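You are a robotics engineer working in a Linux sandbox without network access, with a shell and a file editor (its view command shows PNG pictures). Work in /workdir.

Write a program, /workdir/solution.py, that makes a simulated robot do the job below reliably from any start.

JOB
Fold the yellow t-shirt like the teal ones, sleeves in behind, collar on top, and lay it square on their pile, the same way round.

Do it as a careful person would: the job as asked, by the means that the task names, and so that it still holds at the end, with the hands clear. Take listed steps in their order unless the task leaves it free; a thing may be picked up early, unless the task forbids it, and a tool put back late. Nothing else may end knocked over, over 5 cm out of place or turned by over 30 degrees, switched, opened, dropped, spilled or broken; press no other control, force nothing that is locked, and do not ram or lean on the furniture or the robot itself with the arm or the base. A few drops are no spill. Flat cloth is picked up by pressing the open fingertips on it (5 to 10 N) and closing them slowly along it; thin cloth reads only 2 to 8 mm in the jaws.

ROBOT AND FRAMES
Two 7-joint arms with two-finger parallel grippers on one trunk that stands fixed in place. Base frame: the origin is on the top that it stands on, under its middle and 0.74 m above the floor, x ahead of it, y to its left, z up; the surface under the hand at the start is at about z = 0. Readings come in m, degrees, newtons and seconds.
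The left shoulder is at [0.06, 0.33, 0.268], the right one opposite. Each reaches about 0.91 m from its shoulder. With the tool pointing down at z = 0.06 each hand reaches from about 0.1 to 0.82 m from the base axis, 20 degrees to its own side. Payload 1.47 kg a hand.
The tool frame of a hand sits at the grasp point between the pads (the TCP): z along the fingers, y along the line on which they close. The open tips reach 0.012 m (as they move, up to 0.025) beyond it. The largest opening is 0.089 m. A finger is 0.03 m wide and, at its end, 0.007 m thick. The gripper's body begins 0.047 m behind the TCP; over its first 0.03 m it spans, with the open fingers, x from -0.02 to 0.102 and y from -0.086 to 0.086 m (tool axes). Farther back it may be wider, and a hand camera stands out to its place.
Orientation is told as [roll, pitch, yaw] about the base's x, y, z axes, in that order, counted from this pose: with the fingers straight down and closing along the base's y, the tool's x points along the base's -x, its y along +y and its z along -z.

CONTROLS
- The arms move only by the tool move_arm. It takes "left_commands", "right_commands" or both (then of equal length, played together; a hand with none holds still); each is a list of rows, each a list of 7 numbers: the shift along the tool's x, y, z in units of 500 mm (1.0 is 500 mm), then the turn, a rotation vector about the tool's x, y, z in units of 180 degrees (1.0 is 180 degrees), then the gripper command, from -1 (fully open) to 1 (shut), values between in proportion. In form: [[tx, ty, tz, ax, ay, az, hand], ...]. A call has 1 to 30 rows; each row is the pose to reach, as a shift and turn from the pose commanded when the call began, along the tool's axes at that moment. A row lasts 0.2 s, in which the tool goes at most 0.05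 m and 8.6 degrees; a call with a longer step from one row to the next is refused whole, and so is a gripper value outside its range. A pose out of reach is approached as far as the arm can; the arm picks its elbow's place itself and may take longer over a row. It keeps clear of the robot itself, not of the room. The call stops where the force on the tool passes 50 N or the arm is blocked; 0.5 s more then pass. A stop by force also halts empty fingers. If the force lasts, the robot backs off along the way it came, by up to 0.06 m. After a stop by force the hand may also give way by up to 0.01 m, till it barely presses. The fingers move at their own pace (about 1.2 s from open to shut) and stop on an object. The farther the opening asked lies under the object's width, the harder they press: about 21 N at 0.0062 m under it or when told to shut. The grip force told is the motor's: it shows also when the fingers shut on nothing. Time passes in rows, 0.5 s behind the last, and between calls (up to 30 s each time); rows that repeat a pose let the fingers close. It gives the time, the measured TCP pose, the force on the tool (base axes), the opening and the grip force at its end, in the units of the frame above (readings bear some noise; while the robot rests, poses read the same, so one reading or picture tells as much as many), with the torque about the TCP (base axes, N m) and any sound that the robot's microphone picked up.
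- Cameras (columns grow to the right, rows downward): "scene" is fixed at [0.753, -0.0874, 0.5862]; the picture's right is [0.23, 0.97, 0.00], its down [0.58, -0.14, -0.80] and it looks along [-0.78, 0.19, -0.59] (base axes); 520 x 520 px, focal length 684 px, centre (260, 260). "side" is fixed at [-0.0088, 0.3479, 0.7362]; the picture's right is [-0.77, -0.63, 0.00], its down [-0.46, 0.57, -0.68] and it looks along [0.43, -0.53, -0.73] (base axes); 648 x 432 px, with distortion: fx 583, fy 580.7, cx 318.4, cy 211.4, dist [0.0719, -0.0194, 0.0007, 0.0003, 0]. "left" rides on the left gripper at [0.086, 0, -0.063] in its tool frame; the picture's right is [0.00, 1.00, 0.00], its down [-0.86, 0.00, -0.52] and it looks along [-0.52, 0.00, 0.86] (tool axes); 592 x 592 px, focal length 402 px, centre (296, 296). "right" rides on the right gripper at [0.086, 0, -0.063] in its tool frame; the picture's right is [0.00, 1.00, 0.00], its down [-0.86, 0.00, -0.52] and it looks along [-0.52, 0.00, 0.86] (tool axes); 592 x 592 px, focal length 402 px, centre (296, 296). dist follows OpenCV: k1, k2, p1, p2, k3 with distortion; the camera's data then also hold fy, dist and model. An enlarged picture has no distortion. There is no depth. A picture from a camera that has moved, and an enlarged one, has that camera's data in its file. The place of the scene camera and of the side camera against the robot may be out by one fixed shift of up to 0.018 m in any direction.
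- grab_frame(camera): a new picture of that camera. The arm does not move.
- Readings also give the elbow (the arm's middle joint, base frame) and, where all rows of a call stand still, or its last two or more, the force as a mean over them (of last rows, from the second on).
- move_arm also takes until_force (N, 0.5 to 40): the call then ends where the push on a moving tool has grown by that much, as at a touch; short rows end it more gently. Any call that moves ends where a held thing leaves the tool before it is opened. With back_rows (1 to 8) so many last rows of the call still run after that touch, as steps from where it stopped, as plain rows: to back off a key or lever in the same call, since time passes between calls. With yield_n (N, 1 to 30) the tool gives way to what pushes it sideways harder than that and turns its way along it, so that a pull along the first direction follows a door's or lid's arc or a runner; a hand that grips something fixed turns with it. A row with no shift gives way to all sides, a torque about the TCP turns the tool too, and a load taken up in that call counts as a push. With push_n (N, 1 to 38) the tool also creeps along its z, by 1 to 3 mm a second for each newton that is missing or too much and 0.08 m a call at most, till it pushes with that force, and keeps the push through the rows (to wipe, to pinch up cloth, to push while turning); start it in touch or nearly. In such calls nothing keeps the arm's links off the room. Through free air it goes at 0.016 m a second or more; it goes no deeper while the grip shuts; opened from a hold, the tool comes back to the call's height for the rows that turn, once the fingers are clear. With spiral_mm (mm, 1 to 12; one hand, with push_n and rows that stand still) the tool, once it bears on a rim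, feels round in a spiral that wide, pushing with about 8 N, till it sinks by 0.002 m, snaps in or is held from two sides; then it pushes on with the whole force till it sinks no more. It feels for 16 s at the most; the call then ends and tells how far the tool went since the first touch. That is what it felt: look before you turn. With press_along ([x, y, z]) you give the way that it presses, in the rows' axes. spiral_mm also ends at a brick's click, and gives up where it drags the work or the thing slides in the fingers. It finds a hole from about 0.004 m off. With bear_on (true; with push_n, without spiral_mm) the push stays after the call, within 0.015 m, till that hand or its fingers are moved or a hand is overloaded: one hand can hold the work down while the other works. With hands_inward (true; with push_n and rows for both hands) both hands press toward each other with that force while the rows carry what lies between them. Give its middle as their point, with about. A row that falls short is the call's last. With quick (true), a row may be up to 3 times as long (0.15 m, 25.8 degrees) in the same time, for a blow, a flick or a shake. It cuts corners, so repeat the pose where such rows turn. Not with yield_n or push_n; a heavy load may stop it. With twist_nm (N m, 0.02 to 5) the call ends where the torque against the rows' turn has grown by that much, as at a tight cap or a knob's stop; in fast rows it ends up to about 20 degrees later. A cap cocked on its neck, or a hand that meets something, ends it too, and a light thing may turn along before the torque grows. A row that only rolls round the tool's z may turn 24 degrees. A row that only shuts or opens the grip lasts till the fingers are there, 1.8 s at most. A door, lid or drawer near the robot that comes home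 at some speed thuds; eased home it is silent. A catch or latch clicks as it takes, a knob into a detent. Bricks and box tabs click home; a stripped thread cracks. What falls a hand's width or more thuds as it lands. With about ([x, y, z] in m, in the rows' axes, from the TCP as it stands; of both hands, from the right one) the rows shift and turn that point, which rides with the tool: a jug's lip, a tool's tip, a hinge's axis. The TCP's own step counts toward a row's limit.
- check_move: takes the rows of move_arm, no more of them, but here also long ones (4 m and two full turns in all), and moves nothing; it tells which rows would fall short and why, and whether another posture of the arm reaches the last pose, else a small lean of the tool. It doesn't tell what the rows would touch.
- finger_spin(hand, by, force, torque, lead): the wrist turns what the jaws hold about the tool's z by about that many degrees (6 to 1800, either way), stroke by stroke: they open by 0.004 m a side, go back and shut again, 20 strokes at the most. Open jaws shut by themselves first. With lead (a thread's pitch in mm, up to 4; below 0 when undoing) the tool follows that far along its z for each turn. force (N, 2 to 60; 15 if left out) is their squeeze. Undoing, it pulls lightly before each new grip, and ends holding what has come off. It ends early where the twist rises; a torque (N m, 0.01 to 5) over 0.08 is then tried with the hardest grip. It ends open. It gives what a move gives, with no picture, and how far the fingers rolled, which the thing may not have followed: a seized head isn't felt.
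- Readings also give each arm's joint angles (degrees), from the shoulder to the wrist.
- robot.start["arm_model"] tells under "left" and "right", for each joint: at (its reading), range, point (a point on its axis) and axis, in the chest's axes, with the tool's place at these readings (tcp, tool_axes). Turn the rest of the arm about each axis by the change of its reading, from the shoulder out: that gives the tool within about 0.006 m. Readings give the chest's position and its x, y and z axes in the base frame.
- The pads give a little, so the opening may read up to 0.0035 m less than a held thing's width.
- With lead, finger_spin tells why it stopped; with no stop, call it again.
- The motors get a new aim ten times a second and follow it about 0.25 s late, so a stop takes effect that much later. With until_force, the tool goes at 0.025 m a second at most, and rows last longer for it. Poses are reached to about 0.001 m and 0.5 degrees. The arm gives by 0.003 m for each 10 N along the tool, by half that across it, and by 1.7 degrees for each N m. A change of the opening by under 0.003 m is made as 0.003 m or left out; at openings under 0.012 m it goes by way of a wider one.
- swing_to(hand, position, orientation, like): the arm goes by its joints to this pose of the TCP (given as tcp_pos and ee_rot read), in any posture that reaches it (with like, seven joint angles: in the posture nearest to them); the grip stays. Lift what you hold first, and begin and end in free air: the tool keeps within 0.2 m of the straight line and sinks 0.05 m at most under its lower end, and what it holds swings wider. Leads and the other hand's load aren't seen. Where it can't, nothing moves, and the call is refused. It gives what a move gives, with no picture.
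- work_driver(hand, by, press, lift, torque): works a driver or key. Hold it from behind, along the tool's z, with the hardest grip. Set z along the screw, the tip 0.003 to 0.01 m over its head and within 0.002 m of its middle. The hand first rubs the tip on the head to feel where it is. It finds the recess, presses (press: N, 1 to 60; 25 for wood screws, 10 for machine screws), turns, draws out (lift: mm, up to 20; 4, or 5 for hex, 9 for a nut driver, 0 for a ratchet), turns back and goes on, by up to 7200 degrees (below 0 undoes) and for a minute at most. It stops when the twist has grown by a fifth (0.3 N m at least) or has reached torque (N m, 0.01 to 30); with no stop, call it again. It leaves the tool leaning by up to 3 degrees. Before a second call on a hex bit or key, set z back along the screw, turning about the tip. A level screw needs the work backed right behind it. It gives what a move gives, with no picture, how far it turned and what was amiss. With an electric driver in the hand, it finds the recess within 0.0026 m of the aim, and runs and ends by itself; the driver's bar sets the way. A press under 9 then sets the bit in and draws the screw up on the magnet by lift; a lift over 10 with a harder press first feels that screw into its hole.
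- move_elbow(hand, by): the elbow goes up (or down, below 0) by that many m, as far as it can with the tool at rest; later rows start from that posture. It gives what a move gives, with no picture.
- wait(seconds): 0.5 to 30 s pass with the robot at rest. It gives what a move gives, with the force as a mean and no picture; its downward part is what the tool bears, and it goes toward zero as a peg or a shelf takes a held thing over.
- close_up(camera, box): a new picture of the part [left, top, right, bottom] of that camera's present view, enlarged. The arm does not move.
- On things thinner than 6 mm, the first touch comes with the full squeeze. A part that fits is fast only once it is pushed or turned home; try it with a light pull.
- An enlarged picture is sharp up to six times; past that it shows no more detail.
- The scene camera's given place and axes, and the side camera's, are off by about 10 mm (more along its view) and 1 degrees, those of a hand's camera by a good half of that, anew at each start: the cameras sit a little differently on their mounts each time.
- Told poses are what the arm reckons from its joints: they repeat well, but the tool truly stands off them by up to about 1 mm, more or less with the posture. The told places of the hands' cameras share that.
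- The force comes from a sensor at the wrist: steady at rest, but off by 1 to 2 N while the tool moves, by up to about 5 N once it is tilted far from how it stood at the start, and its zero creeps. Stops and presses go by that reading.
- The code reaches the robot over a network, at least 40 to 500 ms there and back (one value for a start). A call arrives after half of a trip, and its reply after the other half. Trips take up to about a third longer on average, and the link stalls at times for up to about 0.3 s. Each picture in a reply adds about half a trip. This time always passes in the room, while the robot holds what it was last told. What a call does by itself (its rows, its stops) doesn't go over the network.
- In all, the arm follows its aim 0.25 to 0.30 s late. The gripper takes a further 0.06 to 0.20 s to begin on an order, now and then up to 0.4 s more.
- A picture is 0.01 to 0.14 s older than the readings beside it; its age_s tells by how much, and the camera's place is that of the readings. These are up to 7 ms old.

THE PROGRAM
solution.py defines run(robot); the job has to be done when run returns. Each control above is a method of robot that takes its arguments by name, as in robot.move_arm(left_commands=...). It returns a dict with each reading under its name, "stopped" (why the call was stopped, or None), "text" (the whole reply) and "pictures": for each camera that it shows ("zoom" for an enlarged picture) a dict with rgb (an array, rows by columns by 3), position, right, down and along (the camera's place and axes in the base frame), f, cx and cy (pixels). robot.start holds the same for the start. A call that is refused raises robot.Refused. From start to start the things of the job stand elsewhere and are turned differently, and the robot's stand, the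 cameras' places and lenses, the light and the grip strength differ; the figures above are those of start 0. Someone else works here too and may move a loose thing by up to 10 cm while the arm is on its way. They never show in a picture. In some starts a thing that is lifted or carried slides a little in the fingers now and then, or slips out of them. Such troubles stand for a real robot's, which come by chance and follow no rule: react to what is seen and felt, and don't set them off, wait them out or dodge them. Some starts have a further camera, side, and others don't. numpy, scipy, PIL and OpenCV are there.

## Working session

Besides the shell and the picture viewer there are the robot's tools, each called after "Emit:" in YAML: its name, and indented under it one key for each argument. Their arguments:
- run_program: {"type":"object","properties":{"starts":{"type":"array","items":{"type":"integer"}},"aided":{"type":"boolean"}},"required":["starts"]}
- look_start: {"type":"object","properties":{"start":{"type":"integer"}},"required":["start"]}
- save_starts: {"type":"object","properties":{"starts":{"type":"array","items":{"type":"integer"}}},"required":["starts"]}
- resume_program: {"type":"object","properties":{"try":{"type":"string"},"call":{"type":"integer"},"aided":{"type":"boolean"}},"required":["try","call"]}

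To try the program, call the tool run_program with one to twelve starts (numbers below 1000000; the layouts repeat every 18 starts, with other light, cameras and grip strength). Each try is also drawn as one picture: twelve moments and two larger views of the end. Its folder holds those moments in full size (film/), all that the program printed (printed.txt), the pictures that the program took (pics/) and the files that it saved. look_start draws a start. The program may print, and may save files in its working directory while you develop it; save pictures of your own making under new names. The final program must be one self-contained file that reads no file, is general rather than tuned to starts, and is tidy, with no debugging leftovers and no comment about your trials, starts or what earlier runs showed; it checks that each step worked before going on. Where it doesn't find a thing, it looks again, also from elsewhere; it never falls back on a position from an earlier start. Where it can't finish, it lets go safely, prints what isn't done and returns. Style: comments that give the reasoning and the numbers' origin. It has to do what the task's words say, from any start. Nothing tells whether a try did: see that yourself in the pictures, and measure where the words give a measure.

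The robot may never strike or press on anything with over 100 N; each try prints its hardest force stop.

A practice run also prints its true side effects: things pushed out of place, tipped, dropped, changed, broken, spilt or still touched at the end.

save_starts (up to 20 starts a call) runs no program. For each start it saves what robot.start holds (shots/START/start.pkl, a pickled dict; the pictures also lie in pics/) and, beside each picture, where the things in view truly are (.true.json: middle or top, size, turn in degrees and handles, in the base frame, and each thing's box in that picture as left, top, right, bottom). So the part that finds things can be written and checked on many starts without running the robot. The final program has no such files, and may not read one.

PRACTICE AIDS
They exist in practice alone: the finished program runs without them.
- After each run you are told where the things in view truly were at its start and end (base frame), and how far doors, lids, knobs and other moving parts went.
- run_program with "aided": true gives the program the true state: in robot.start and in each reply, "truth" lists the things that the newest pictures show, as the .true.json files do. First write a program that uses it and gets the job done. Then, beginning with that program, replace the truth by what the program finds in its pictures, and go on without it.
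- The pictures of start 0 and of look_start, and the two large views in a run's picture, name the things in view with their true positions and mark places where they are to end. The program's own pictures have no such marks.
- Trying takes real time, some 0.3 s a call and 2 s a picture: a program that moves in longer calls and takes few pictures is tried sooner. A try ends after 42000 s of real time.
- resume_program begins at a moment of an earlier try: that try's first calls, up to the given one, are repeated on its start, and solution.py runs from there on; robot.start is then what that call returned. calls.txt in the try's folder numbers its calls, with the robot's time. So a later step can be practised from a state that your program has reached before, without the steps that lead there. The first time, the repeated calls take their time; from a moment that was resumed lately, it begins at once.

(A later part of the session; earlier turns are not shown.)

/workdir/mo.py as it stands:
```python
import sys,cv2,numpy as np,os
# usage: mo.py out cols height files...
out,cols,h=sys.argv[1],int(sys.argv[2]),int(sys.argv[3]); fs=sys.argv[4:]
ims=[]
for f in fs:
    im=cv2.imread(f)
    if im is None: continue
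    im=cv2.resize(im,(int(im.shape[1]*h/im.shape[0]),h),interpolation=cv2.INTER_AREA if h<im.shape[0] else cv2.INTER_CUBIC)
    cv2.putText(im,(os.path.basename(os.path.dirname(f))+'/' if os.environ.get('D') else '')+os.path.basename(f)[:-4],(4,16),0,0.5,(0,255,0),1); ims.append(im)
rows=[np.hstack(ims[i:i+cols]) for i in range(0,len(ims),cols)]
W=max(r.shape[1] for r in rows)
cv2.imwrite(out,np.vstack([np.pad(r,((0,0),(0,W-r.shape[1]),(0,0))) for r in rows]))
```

View /workdir/view/d.png

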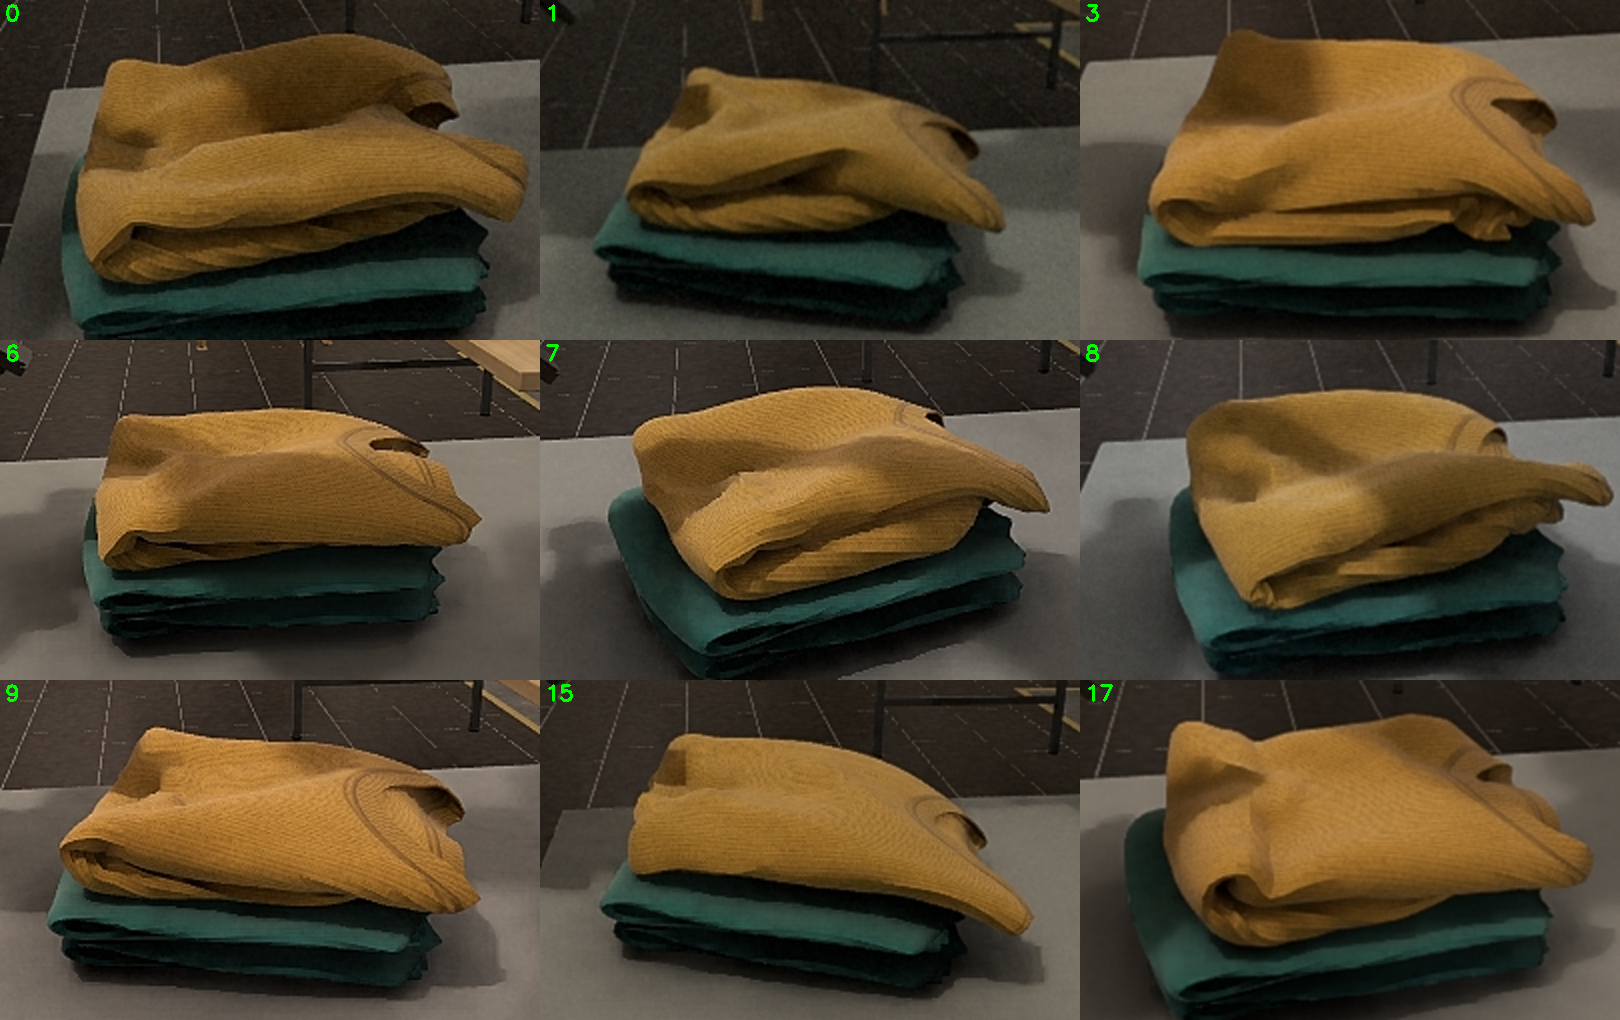

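```bash
cd /workdir; python3 - <<'E'
import pickle
for n in range(18):
    s=pickle.load(open(f'shots/{n}/start.pkl','rb'))
    print(n, s['right_tcp_pos'], s['right_joint angles'], s['right_elbow'], '|', s['left_tcp_pos'], s['left_joint angles'])
m=s['arm_model']
for h in ('left','right'):
    print(h, m[h] if not isinstance(m[h],dict) else {k:(v if k!='joints' else '') for k,v in m[h].items()})
    if isinstance(m[h],dict) and 'joints' in m[h]:
        for j in m[h]['joints']: print('  ',j)
E
grep -E "^ +r |^==|^[0-9]+ move" runs/005_start9/log.txt | sed -E 's/F \[[^]]*\] op [0-9.]+//' | grep -E "^ +r|==" | cut -c1-170
```

```text
0 [0.3622, -0.1475, 0.3098] [56.0, -26.3, -20.0, 127.0, -8.9, 78.2, -140.1] [0.0269, -0.411, 0.553] | [0.3481, 0.1798, 0.3428] [52.0, -31.9, -17.9, 125.7, -9.3, 84.8, -142.4]
1 [0.3701, -0.1295, 0.3279] [62.0, -23.8, -23.5, 121.7, -9.4, 80.3, -138.0] [0.044, -0.405, 0.556] | [0.4083, 0.2187, 0.2785] [37.3, -22.9, -16.7, 130.0, -6.8, 72.1, -156.1]
2 [0.3729, -0.2742, 0.3219] [71.3, -47.1, -40.6, 128.5, -28.5, 90.7, -139.2] [0.0321, -0.518, 0.497] | [0.3897, 0.0413, 0.325] [32.5, -8.1, 8.1, 109.7, 1.2, 78.3, -139.7]
3 [0.4376, -0.1508, 0.2923] [83.3, -19.7, -50.4, 118.4, -15.6, 75.0, -141.2] [0.0919, -0.402, 0.5548] | [0.425, 0.1847, 0.2979] [39.1, -17.4, -15.1, 122.5, -4.6, 74.3, -154.1]
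4 [0.3674, -0.3759, 0.3295] [-47.7, -38.5, 27.5, 129.4, 16.8, 85.9, 153.3] [-0.0201, -0.2057, 0.5259] | [0.3872, 0.0565, 0.2954] [35.2, -10.2, 4.3, 116.8, 0.9, 73.3, -140.9]
5 [0.4244, -0.1847, 0.3119] [82.8, -28.5, -48.8, 119.5, -21.4, 80.9, -138.7] [0.0851, -0.4431, 0.542] | [0.4401, 0.1443, 0.2746] [40.0, -10.7, -12.9, 120.4, -2.5, 70.1, -151.8]
6 [0.3979, -0.2369, 0.2978] [76.0, -39.6, -45.2, 128.0, -27.1, 83.1, -138.2] [0.0581, -0.4933, 0.517] | [0.3763, 0.1102, 0.3142] [60.7, -19.9, -21.8, 121.1, -7.5, 77.6, -138.3]
7 [0.4353, -0.1559, 0.2434] [83.4, -19.5, -52.9, 125.8, -16.7, 67.2, -141.2] [0.094, -0.4022, 0.5553] | [0.428, 0.1759, 0.278] [39.0, -15.7, -14.6, 124.4, -4.2, 70.9, -153.7]
8 [0.4198, -0.1953, 0.3035] [81.6, -30.9, -48.4, 122.1, -23.0, 80.3, -138.3] [0.0809, -0.455, 0.5371] | [0.367, 0.1372, 0.3184] [61.3, -25.2, -23.5, 124.2, -10.0, 79.3, -138.3]
9 [0.4269, -0.1785, 0.2601] [82.1, -26.0, -51.4, 126.4, -21.1, 71.7, -139.3] [0.0869, -0.4339, 0.5459] | [0.3599, 0.1545, 0.3232] [61.6, -28.8, -24.2, 125.6, -11.6, 81.1, -138.2]
10 [0.4629, -0.3431, 0.2472] [74.5, -36.3, -63.1, 125.8, -33.1, 75.3, -153.9] [0.0639, -0.491, 0.5181] | [0.3814, 0.0915, 0.3179] [48.3, -15.7, -10.2, 118.1, -2.9, 77.4, -140.7]
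11 [0.3542, -0.1656, 0.3214] [60.3, -30.8, -23.7, 127.3, -12.0, 81.6, -138.6] [0.0249, -0.4352, 0.544] | [0.4369, 0.1516, 0.2748] [75.4, -17.0, -44.8, 121.2, -12.5, 71.4, -144.1]
12 [0.4203, -0.1938, 0.2589] [80.8, -29.7, -50.7, 128.5, -23.7, 72.7, -138.5] [0.0811, -0.4509, 0.539] | [0.3509, 0.1744, 0.3298] [53.0, -31.1, -18.7, 127.2, -9.6, 82.6, -141.9]
13 [0.4345, -0.1594, 0.2676] [83.1, -21.3, -51.4, 122.9, -17.4, 71.5, -140.7] [0.0921, -0.4102, 0.5529] | [0.4546, 0.2279, 0.2899] [74.0, -23.4, -50.6, 120.4, -18.4, 75.7, -149.5]
14 [0.4197, -0.1953, 0.2781] [80.5, -30.2, -49.3, 126.0, -23.2, 76.0, -138.7] [0.08, -0.453, 0.538] | [0.3477, 0.1801, 0.3387] [61.8, -34.0, -24.8, 126.2, -13.6, 85.4, -138.1]
15 [0.4087, -0.2175, 0.2923] [78.8, -35.8, -47.3, 126.6, -25.9, 80.5, -137.9] [0.07, -0.4771, 0.5262] | [0.4356, 0.1569, 0.2418] [39.2, -11.5, -13.5, 126.6, -3.0, 64.6, -152.8]
16 [0.3504, -0.1751, 0.3423] [60.4, -32.4, -23.6, 124.9, -12.4, 85.4, -138.7] [0.0209, -0.4418, 0.541] | [0.435, 0.1589, 0.2382] [39.0, -11.7, -13.6, 127.4, -3.0, 64.0, -153.0]
17 [0.5104, -0.0998, 0.2658] [6.0, 6.1, 22.2, 103.8, -2.5, 70.6, -151.1] [0.137, -0.3021, 0.5541] | [0.4149, 0.2058, 0.2949] [83.6, -35.4, -50.0, 124.5, -26.7, 81.0, -136.1]
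left {'at': [83.58, -35.42, -49.96, 124.53, -26.73, 81.0, -136.06], 'range': [[-175.0, 175.0], [-116.0, 118.0], [-175.0, 175.0], [-3.0, 181.0], [-175.0, 175.0], [-95.0, 178.0], [-175.0, 175.0]], 'point': [[0.06, 0.33, 0.0], [0.06, 0.33, 0.0], [0.041, 0.4987, 0.2388], [0.084, 0.4759, 0.2584], [0.3597, 0.2589, 0.2737], [0.3597, 0.2589, 0.2737], [0.4146, 0.2061, 0.1768]], 'axis': [[0.0, 0.0, -1.0], [0.9937, 0.1118, 0.0], [0.0648, -0.5759, -0.815], [0.5694, 0.692, -0.4437], [-0.7118, 0.6851, 0.1549], [0.6935, 0.7204, 0.0008], [-0.0016, 0.0005, 1.0]], 'slides': [False, False, False, False, False, False, False], 'tcp': [0.4148, 0.2061, 0.0271], 'tool_axes': [[-1.0, -0.0006, -0.0016], [-0.0006, 1.0, -0.0005], [0.0016, -0.0005, -1.0]]}
right {'at': [5.99, 6.15, 22.21, 103.82, -2.46, 70.57, -151.06], 'range': [[-175.0, 175.0], [-116.0, 118.0], [-175.0, 175.0], [-3.0, 181.0], [-175.0, 175.0], [-95.0, 178.0], [-175.0, 175.0]], 'point': [[0.06, -0.33, 0.0], [0.06, -0.33, 0.0], [0.0912, -0.3267, 0.2913], [0.1372, -0.3019, 0.2861], [0.4441, -0.1363, 0.2448], [0.4441, -0.1363, 0.2448], [0.5105, -0.0996, 0.1477]], 'axis': [[0.0, 0.0, 1.0], [-0.1044, 0.9945, 0.0], [0.1065, 0.0112, 0.9942], [-0.4704, 0.8815, 0.0405], [0.8252, 0.4557, -0.3338], [-0.4834, 0.8754, 0.0001], [-0.0011, -0.0005, -1.0]], 'slides': [False, False, False, False, False, False, False], 'tcp': [0.5103, -0.0997, -0.0021], 'tool_axes': [[-1.0, 0.0006, 0.0011], [0.0006, 1.0, -0.0005], [-0.0011, -0.0005, -1.0]]}
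== survey () after call 0
      r [0.3508, 0.0205, 0.4217] [0.0, 30.8, 0.1]  j [70.0, 27.6, -52.5, 57.2, 39.8, 130.8, -145.1] e [0.1549, -0.19, 0.5131]
      r [0.3298, -0.1916, 0.4216] [-0.3, 30.9, -90.4]  j [55.1, -49.2, -29.1, 126.7, 4.4, 81.6, -58.0] e [-0.029, -0.502, 0.4939]
      r [0.2882, -0.4262, 0.2823] [-0.1, 31.3, -89.8]  j [38.1, -70.3, -54.3, 137.0, -19.2, 94.4, -82.8] e [-0.1229, -0.527, 0.3959]
      r [0.2834, -0.389, 0.088] [0.3, -0.1, -90.0]  j [31.5, -56.2, -56.6, 170.6, -52.2, 61.4, -67.3] e [-0.111, -0.4859, 0.4549]
      r [0.283, -0.3877, 0.0652] [0.3, -0.1, -90.0]  j [32.7, -50.8, -61.6, 171.8, -56.5, 54.8, -66.0] e [-0.0931, -0.4831, 0.473]
      r [0.2836, 0.0277, 0.4219] [0.2, 30.7, 179.8]  j [32.8, -24.3, 31.1, 113.0, -15.6, 74.3, 65.8] e [-0.0219, -0.3499, 0.5541]
== fold_side (1,) after call 10
      r [0.1966, 0.2298, 0.056] [-0.1, 0.0, -176.7]  j [58.6, 34.2, 20.3, 101.7, -15.6, 46.7, 83.1] e [0.152, -0.145, 0.4829]
      r [0.1964, 0.2298, 0.0287] [-0.1, 0.0, -176.7]  j [59.3, 37.1, 19.2, 102.0, -16.7, 43.6, 83.8] e [0.1559, -0.1352, 0.472]
      r [0.1985, 0.2095, 0.0272] [-0.4, 0.4, -176.8]  j [58.0, 34.0, 19.1, 107.7, -16.8, 40.5, 83.7] e [0.154, -0.1471, 0.483]
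      r [0.2089, -0.0087, 0.0369] [0.5, -0.2, -176.8]  j [43.2, 2.0, 21.6, 152.4, -1.8, 26.3, 63.3] e [0.09, -0.2759, 0.559]
      r [0.211, -0.0385, 0.1195] [0.4, -0.1, -176.8]  j [43.9, -18.3, 19.4, 154.0, 8.5, 44.0, 53.0] e [0.016, -0.3481, 0.5622]
      r [0.266, 0.0188, 0.3621] [0.0, 30.5, 180.0]  j [31.5, -30.0, 33.8, 125.6, -12.0, 66.2, 67.2] e [-0.0478, -0.3619, 0.544]
== fold_side (-1,) after call 17
      r [0.4802, -0.11, 0.0555] [-0.1, 0.1, -177.6]  j [19.3, 16.7, 8.3, 127.5, -4.0, 35.9, 28.1] e [0.1841, -0.278, 0.5339]
      r [0.4789, -0.1109, 0.0284] [-0.1, 0.1, -177.6]  j [19.7, 20.2, 7.7, 128.1, -5.0, 31.8, 28.8] e [0.199, -0.2729, 0.5249]
      r [0.4796, -0.0882, 0.0272] [0.0, 0.4, -177.4]  j [22.0, 22.0, 7.9, 125.6, -5.8, 32.4, 31.6] e [0.2041, -0.2641, 0.52]
      r [0.4734, -0.0273, 0.0376] [0.1, 0.0, -177.3]  j [27.2, 24.9, 9.2, 118.6, -6.7, 37.0, 38.2] e [0.208, -0.245, 0.5121]
      r [0.4723, 0.0019, 0.12] [0.0, -0.4, -177.3]  j [28.5, 18.9, 11.1, 111.6, -4.3, 50.2, 39.1] e [0.1811, -0.253, 0.529]
      r [0.2657, 0.0238, 0.3616] [0.1, 31.3, -180.0]  j [29.8, -29.7, 35.7, 125.2, -12.1, 65.7, 67.6] e [-0.049, -0.3568, 0.5438]
== fold_hem () after call 24
      r [0.4759, -0.0501, 0.0581] [-8.1, 0.0, -177.0]  j [25.3, 18.8, 6.8, 125.0, 9.1, 32.7, 21.2] e [0.187, -0.2629, 0.529]
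      r [0.4776, -0.0498, 0.0302] [-8.0, -0.1, -176.6]  j [25.1, 22.9, 7.0, 124.7, 9.1, 29.2, 20.3] e [0.204, -0.2549, 0.5181]
      r [0.4774, -0.0261, 0.0282] [-8.2, 0.3, -176.7]  j [27.5, 24.8, 7.0, 122.3, 8.4, 28.9, 23.2] e [0.2079, -0.2461, 0.512]
      r [0.2105, -0.0451, 0.0522] [-13.7, -0.5, -176.7]  j [46.6, -10.6, 18.7, 165.8, 40.3, 15.9, 24.1] e [0.0438, -0.3219, 0.565]
      r [0.2099, -0.0456, 0.1385] [-13.7, -0.4, -176.7]  j [41.2, -30.9, 19.1, 162.9, 29.1, 38.9, 33.8] e [-0.0331, -0.388, 0.545]
      r [0.2112, -0.0284, 0.2619] [0.1, 31.1, -90.2]  j [64.1, -49.6, -8.6, 160.9, 14.3, 42.6, -41.1] e [-0.016, -0.504, 0.4978]
== pick () after call 31
      r [0.2799, 0.0159, 0.0811] [-0.1, -0.3, -86.9]  j [61.5, 3.3, -3.9, 140.2, 0.3, 36.9, -35.8] e [0.096, -0.271, 0.5578]
      r [0.2799, 0.0157, 0.0375] [0.0, 0.3, -86.4]  j [60.8, 9.7, -3.2, 141.8, 1.4, 28.3, -37.2] e [0.1119, -0.243, 0.5479]
      r [0.2573, 0.0166, 0.0338] [0.1, 0.2, -86.6]  j [62.4, 8.8, -2.0, 144.1, 0.8, 26.9, -33.7] e [0.1061, -0.2449, 0.55]
      r [0.1889, 0.0081, 0.2686] [-0.1, 0.0, -86.6]  j [64.5, -22.3, 4.0, 132.1, 1.7, 70.2, -25.8] e [0.0301, -0.385, 0.559]
== carry () after call 36
      r [0.1817, -0.3735, 0.2678] [35.2, 0.3, 79.3]  j [2.2, -39.9, -13.1, 144.0, -5.8, 110.4, 95.3] e [-0.0881, -0.3479, 0.5259]
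== lay () after call 39
      r [0.3542, -0.4067, 0.0714] [44.7, -0.3, 79.2]  j [3.1, 21.6, -17.2, 121.6, 3.1, 82.5, 83.4] e [0.2151, -0.337, 0.5221]
== release () after call 41
      r [0.398, -0.4147, 0.166] [44.6, -0.3, 79.3]  j [2.9, 19.3, -17.8, 106.7, 2.1, 99.4, 83.8] e [0.205, -0.339, 0.5279]
== inspect () after call 44
      r [0.2774, -0.4323, 0.3018] [0.1, 30.8, -89.8]  j [32.8, -65.9, -51.0, 135.0, -14.6, 96.2, -87.4] e [-0.131, -0.502, 0.418]
```

```bash
cd /workdir; for s in 1 8 9 2 17; do echo "--- $s"; grep -E -A2 "^(under|shut|lifted)" runs/004_start$s/log.txt | grep -E "right|^r| r " | cut -c1-150; done; D=1 python3 mo.py view/d.png 5 320 runs/004_start{1,8,9,2,17}/under.png runs/004_start{1,8,9,2,17}/hang.png runs/004_start{1,8,9,2,17}/s4.png; RES=0.0012 COLS=6 OUT=view/b.png python3 stages.py 005 b+0 0,1,6,8,9,17
```

```text
--- 1
under      t=88.4 l [0.359, 0.27, 0.16] op 0.0296 F [-0.1, -0.1, -0.1] | r [0.387, -0.033, 0.038] op 0.0504 F [-0.1, -0.3, -0.6]  
shut       t=91.3 l [0.359, 0.27, 0.16] op 0.0296 F [0.0, -0.2, 0.0] | r [0.402, -0.028, 0.028] op 0.0029 F [-1.0, -0.6, 0.8]  
lifted     t=94.8 l [0.483, 0.216, 0.18] op 0.0888 F [0.1, 0.3, 2.1] | r [0.321, -0.045, 0.289] op 0.0029 F [0.0, -0.5, -0.2]  
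over pile  t=100.8 l [0.483, 0.216, 0.18] op 0.0888 F [0.0, 0.4, 2.2] | r [0.337, -0.398, 0.289] op 0.0029 F [-0.2, -0.9, -0.1]  
--- 8
under      t=83.1 l [0.36, 0.27, 0.16] op 0.0304 F [0.3, 0.7, 0.3] | r [0.335, 0.086, 0.037] op 0.0497 F [0.8, 0.0, 0.4]  
shut       t=86.5 l [0.36, 0.27, 0.16] op 0.0304 F [0.4, 0.6, 0.2] | r [0.35, 0.086, 0.028] op 0.0072 F [-1.1, -0.4, 3.6]  
lifted     t=90.2 l [0.43, 0.349, 0.18] op 0.0884 F [0.1, 0.6, -0.2] | r [0.268, 0.09, 0.288] op 0.0068 F [0.1, -0.2, -0.3]  
over pile  t=95.9 l [0.429, 0.349, 0.18] op 0.0884 F [0.1, 0.6, -0.2] | r [0.349, -0.384, 0.29] op 0.0065 F [0.3, 0.0, -0.1]  
--- 9
under      t=75.4 l [0.36, 0.27, 0.161] op 0.0295 F [0.0, -0.1, -0.1] | r [0.414, 0.046, 0.044] op 0.0495 F [0.2, 0.5, 1.0]  
shut       t=78.6 l [0.36, 0.27, 0.161] op 0.0295 F [0.1, -0.1, -0.1] | r [0.43, 0.048, 0.034] op 0.0035 F [-0.4, 0.0, 0.6]  
lifted     t=82.3 l [0.498, 0.3, 0.178] op 0.0887 F [-0.5, 0.3, -0.4] | r [0.347, 0.042, 0.289] op 0.0035 F [-0.3, 0.3, -0.5]  ['left hand out of reac
over pile  t=88.1 l [0.498, 0.3, 0.178] op 0.0887 F [-0.4, 0.4, -0.3] | r [0.246, -0.386, 0.29] op 0.0032 F [0.1, 0.6, 0.1]  
--- 2
under      t=73.0 l [0.36, 0.27, 0.161] op 0.0300 F [-0.4, -0.3, 0.0] | r [0.466, -0.038, 0.073] op 0.0496 F [0.3, -0.2, 0.4]  
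shut       t=76.0 l [0.36, 0.27, 0.161] op 0.0300 F [-0.5, -0.1, 0.0] | r [0.48, -0.034, 0.062] op 0.0000 F [0.0, -0.2, 0.2]  
lifted     t=79.2 l [0.56, 0.209, 0.18] op 0.0888 F [0.2, 0.6, 0.4] | r [0.399, -0.049, 0.289] op 0.0000 F [0.2, -0.1, 0.0]  
over pile  t=83.9 l [0.56, 0.21, 0.18] op 0.0888 F [0.0, 0.2, 0.1] | r [0.284, -0.508, 0.29] op 0.0000 F [0.2, 0.1, 0.2]  
--- 17
under      t=74.7 l [0.361, 0.269, 0.161] op 0.0299 F [-0.2, 0.1, 0.0] | r [0.463, 0.062, 0.037] op 0.0505 F [0.2, -0.3, 0.3]  
shut       t=82.2 l [0.361, 0.269, 0.161] op 0.0299 F [0.0, 0.0, -0.2] | r [0.479, 0.059, 0.028] op 0.0035 F [-0.2, 0.0, 0.4]  
lifted     t=85.3 l [0.559, 0.336, 0.18] op 0.0887 F [-0.5, 0.0, -1.5] | r [0.399, 0.076, 0.29] op 0.0035 F [-0.8, 0.0, 0.2]  
over pile  t=90.1 l [0.559, 0.334, 0.18] op 0.0887 F [-0.3, 0.4, -0.9] | r [0.355, -0.371, 0.292] op 0.0035 F [0.3, -0.3, -0.4]  
```

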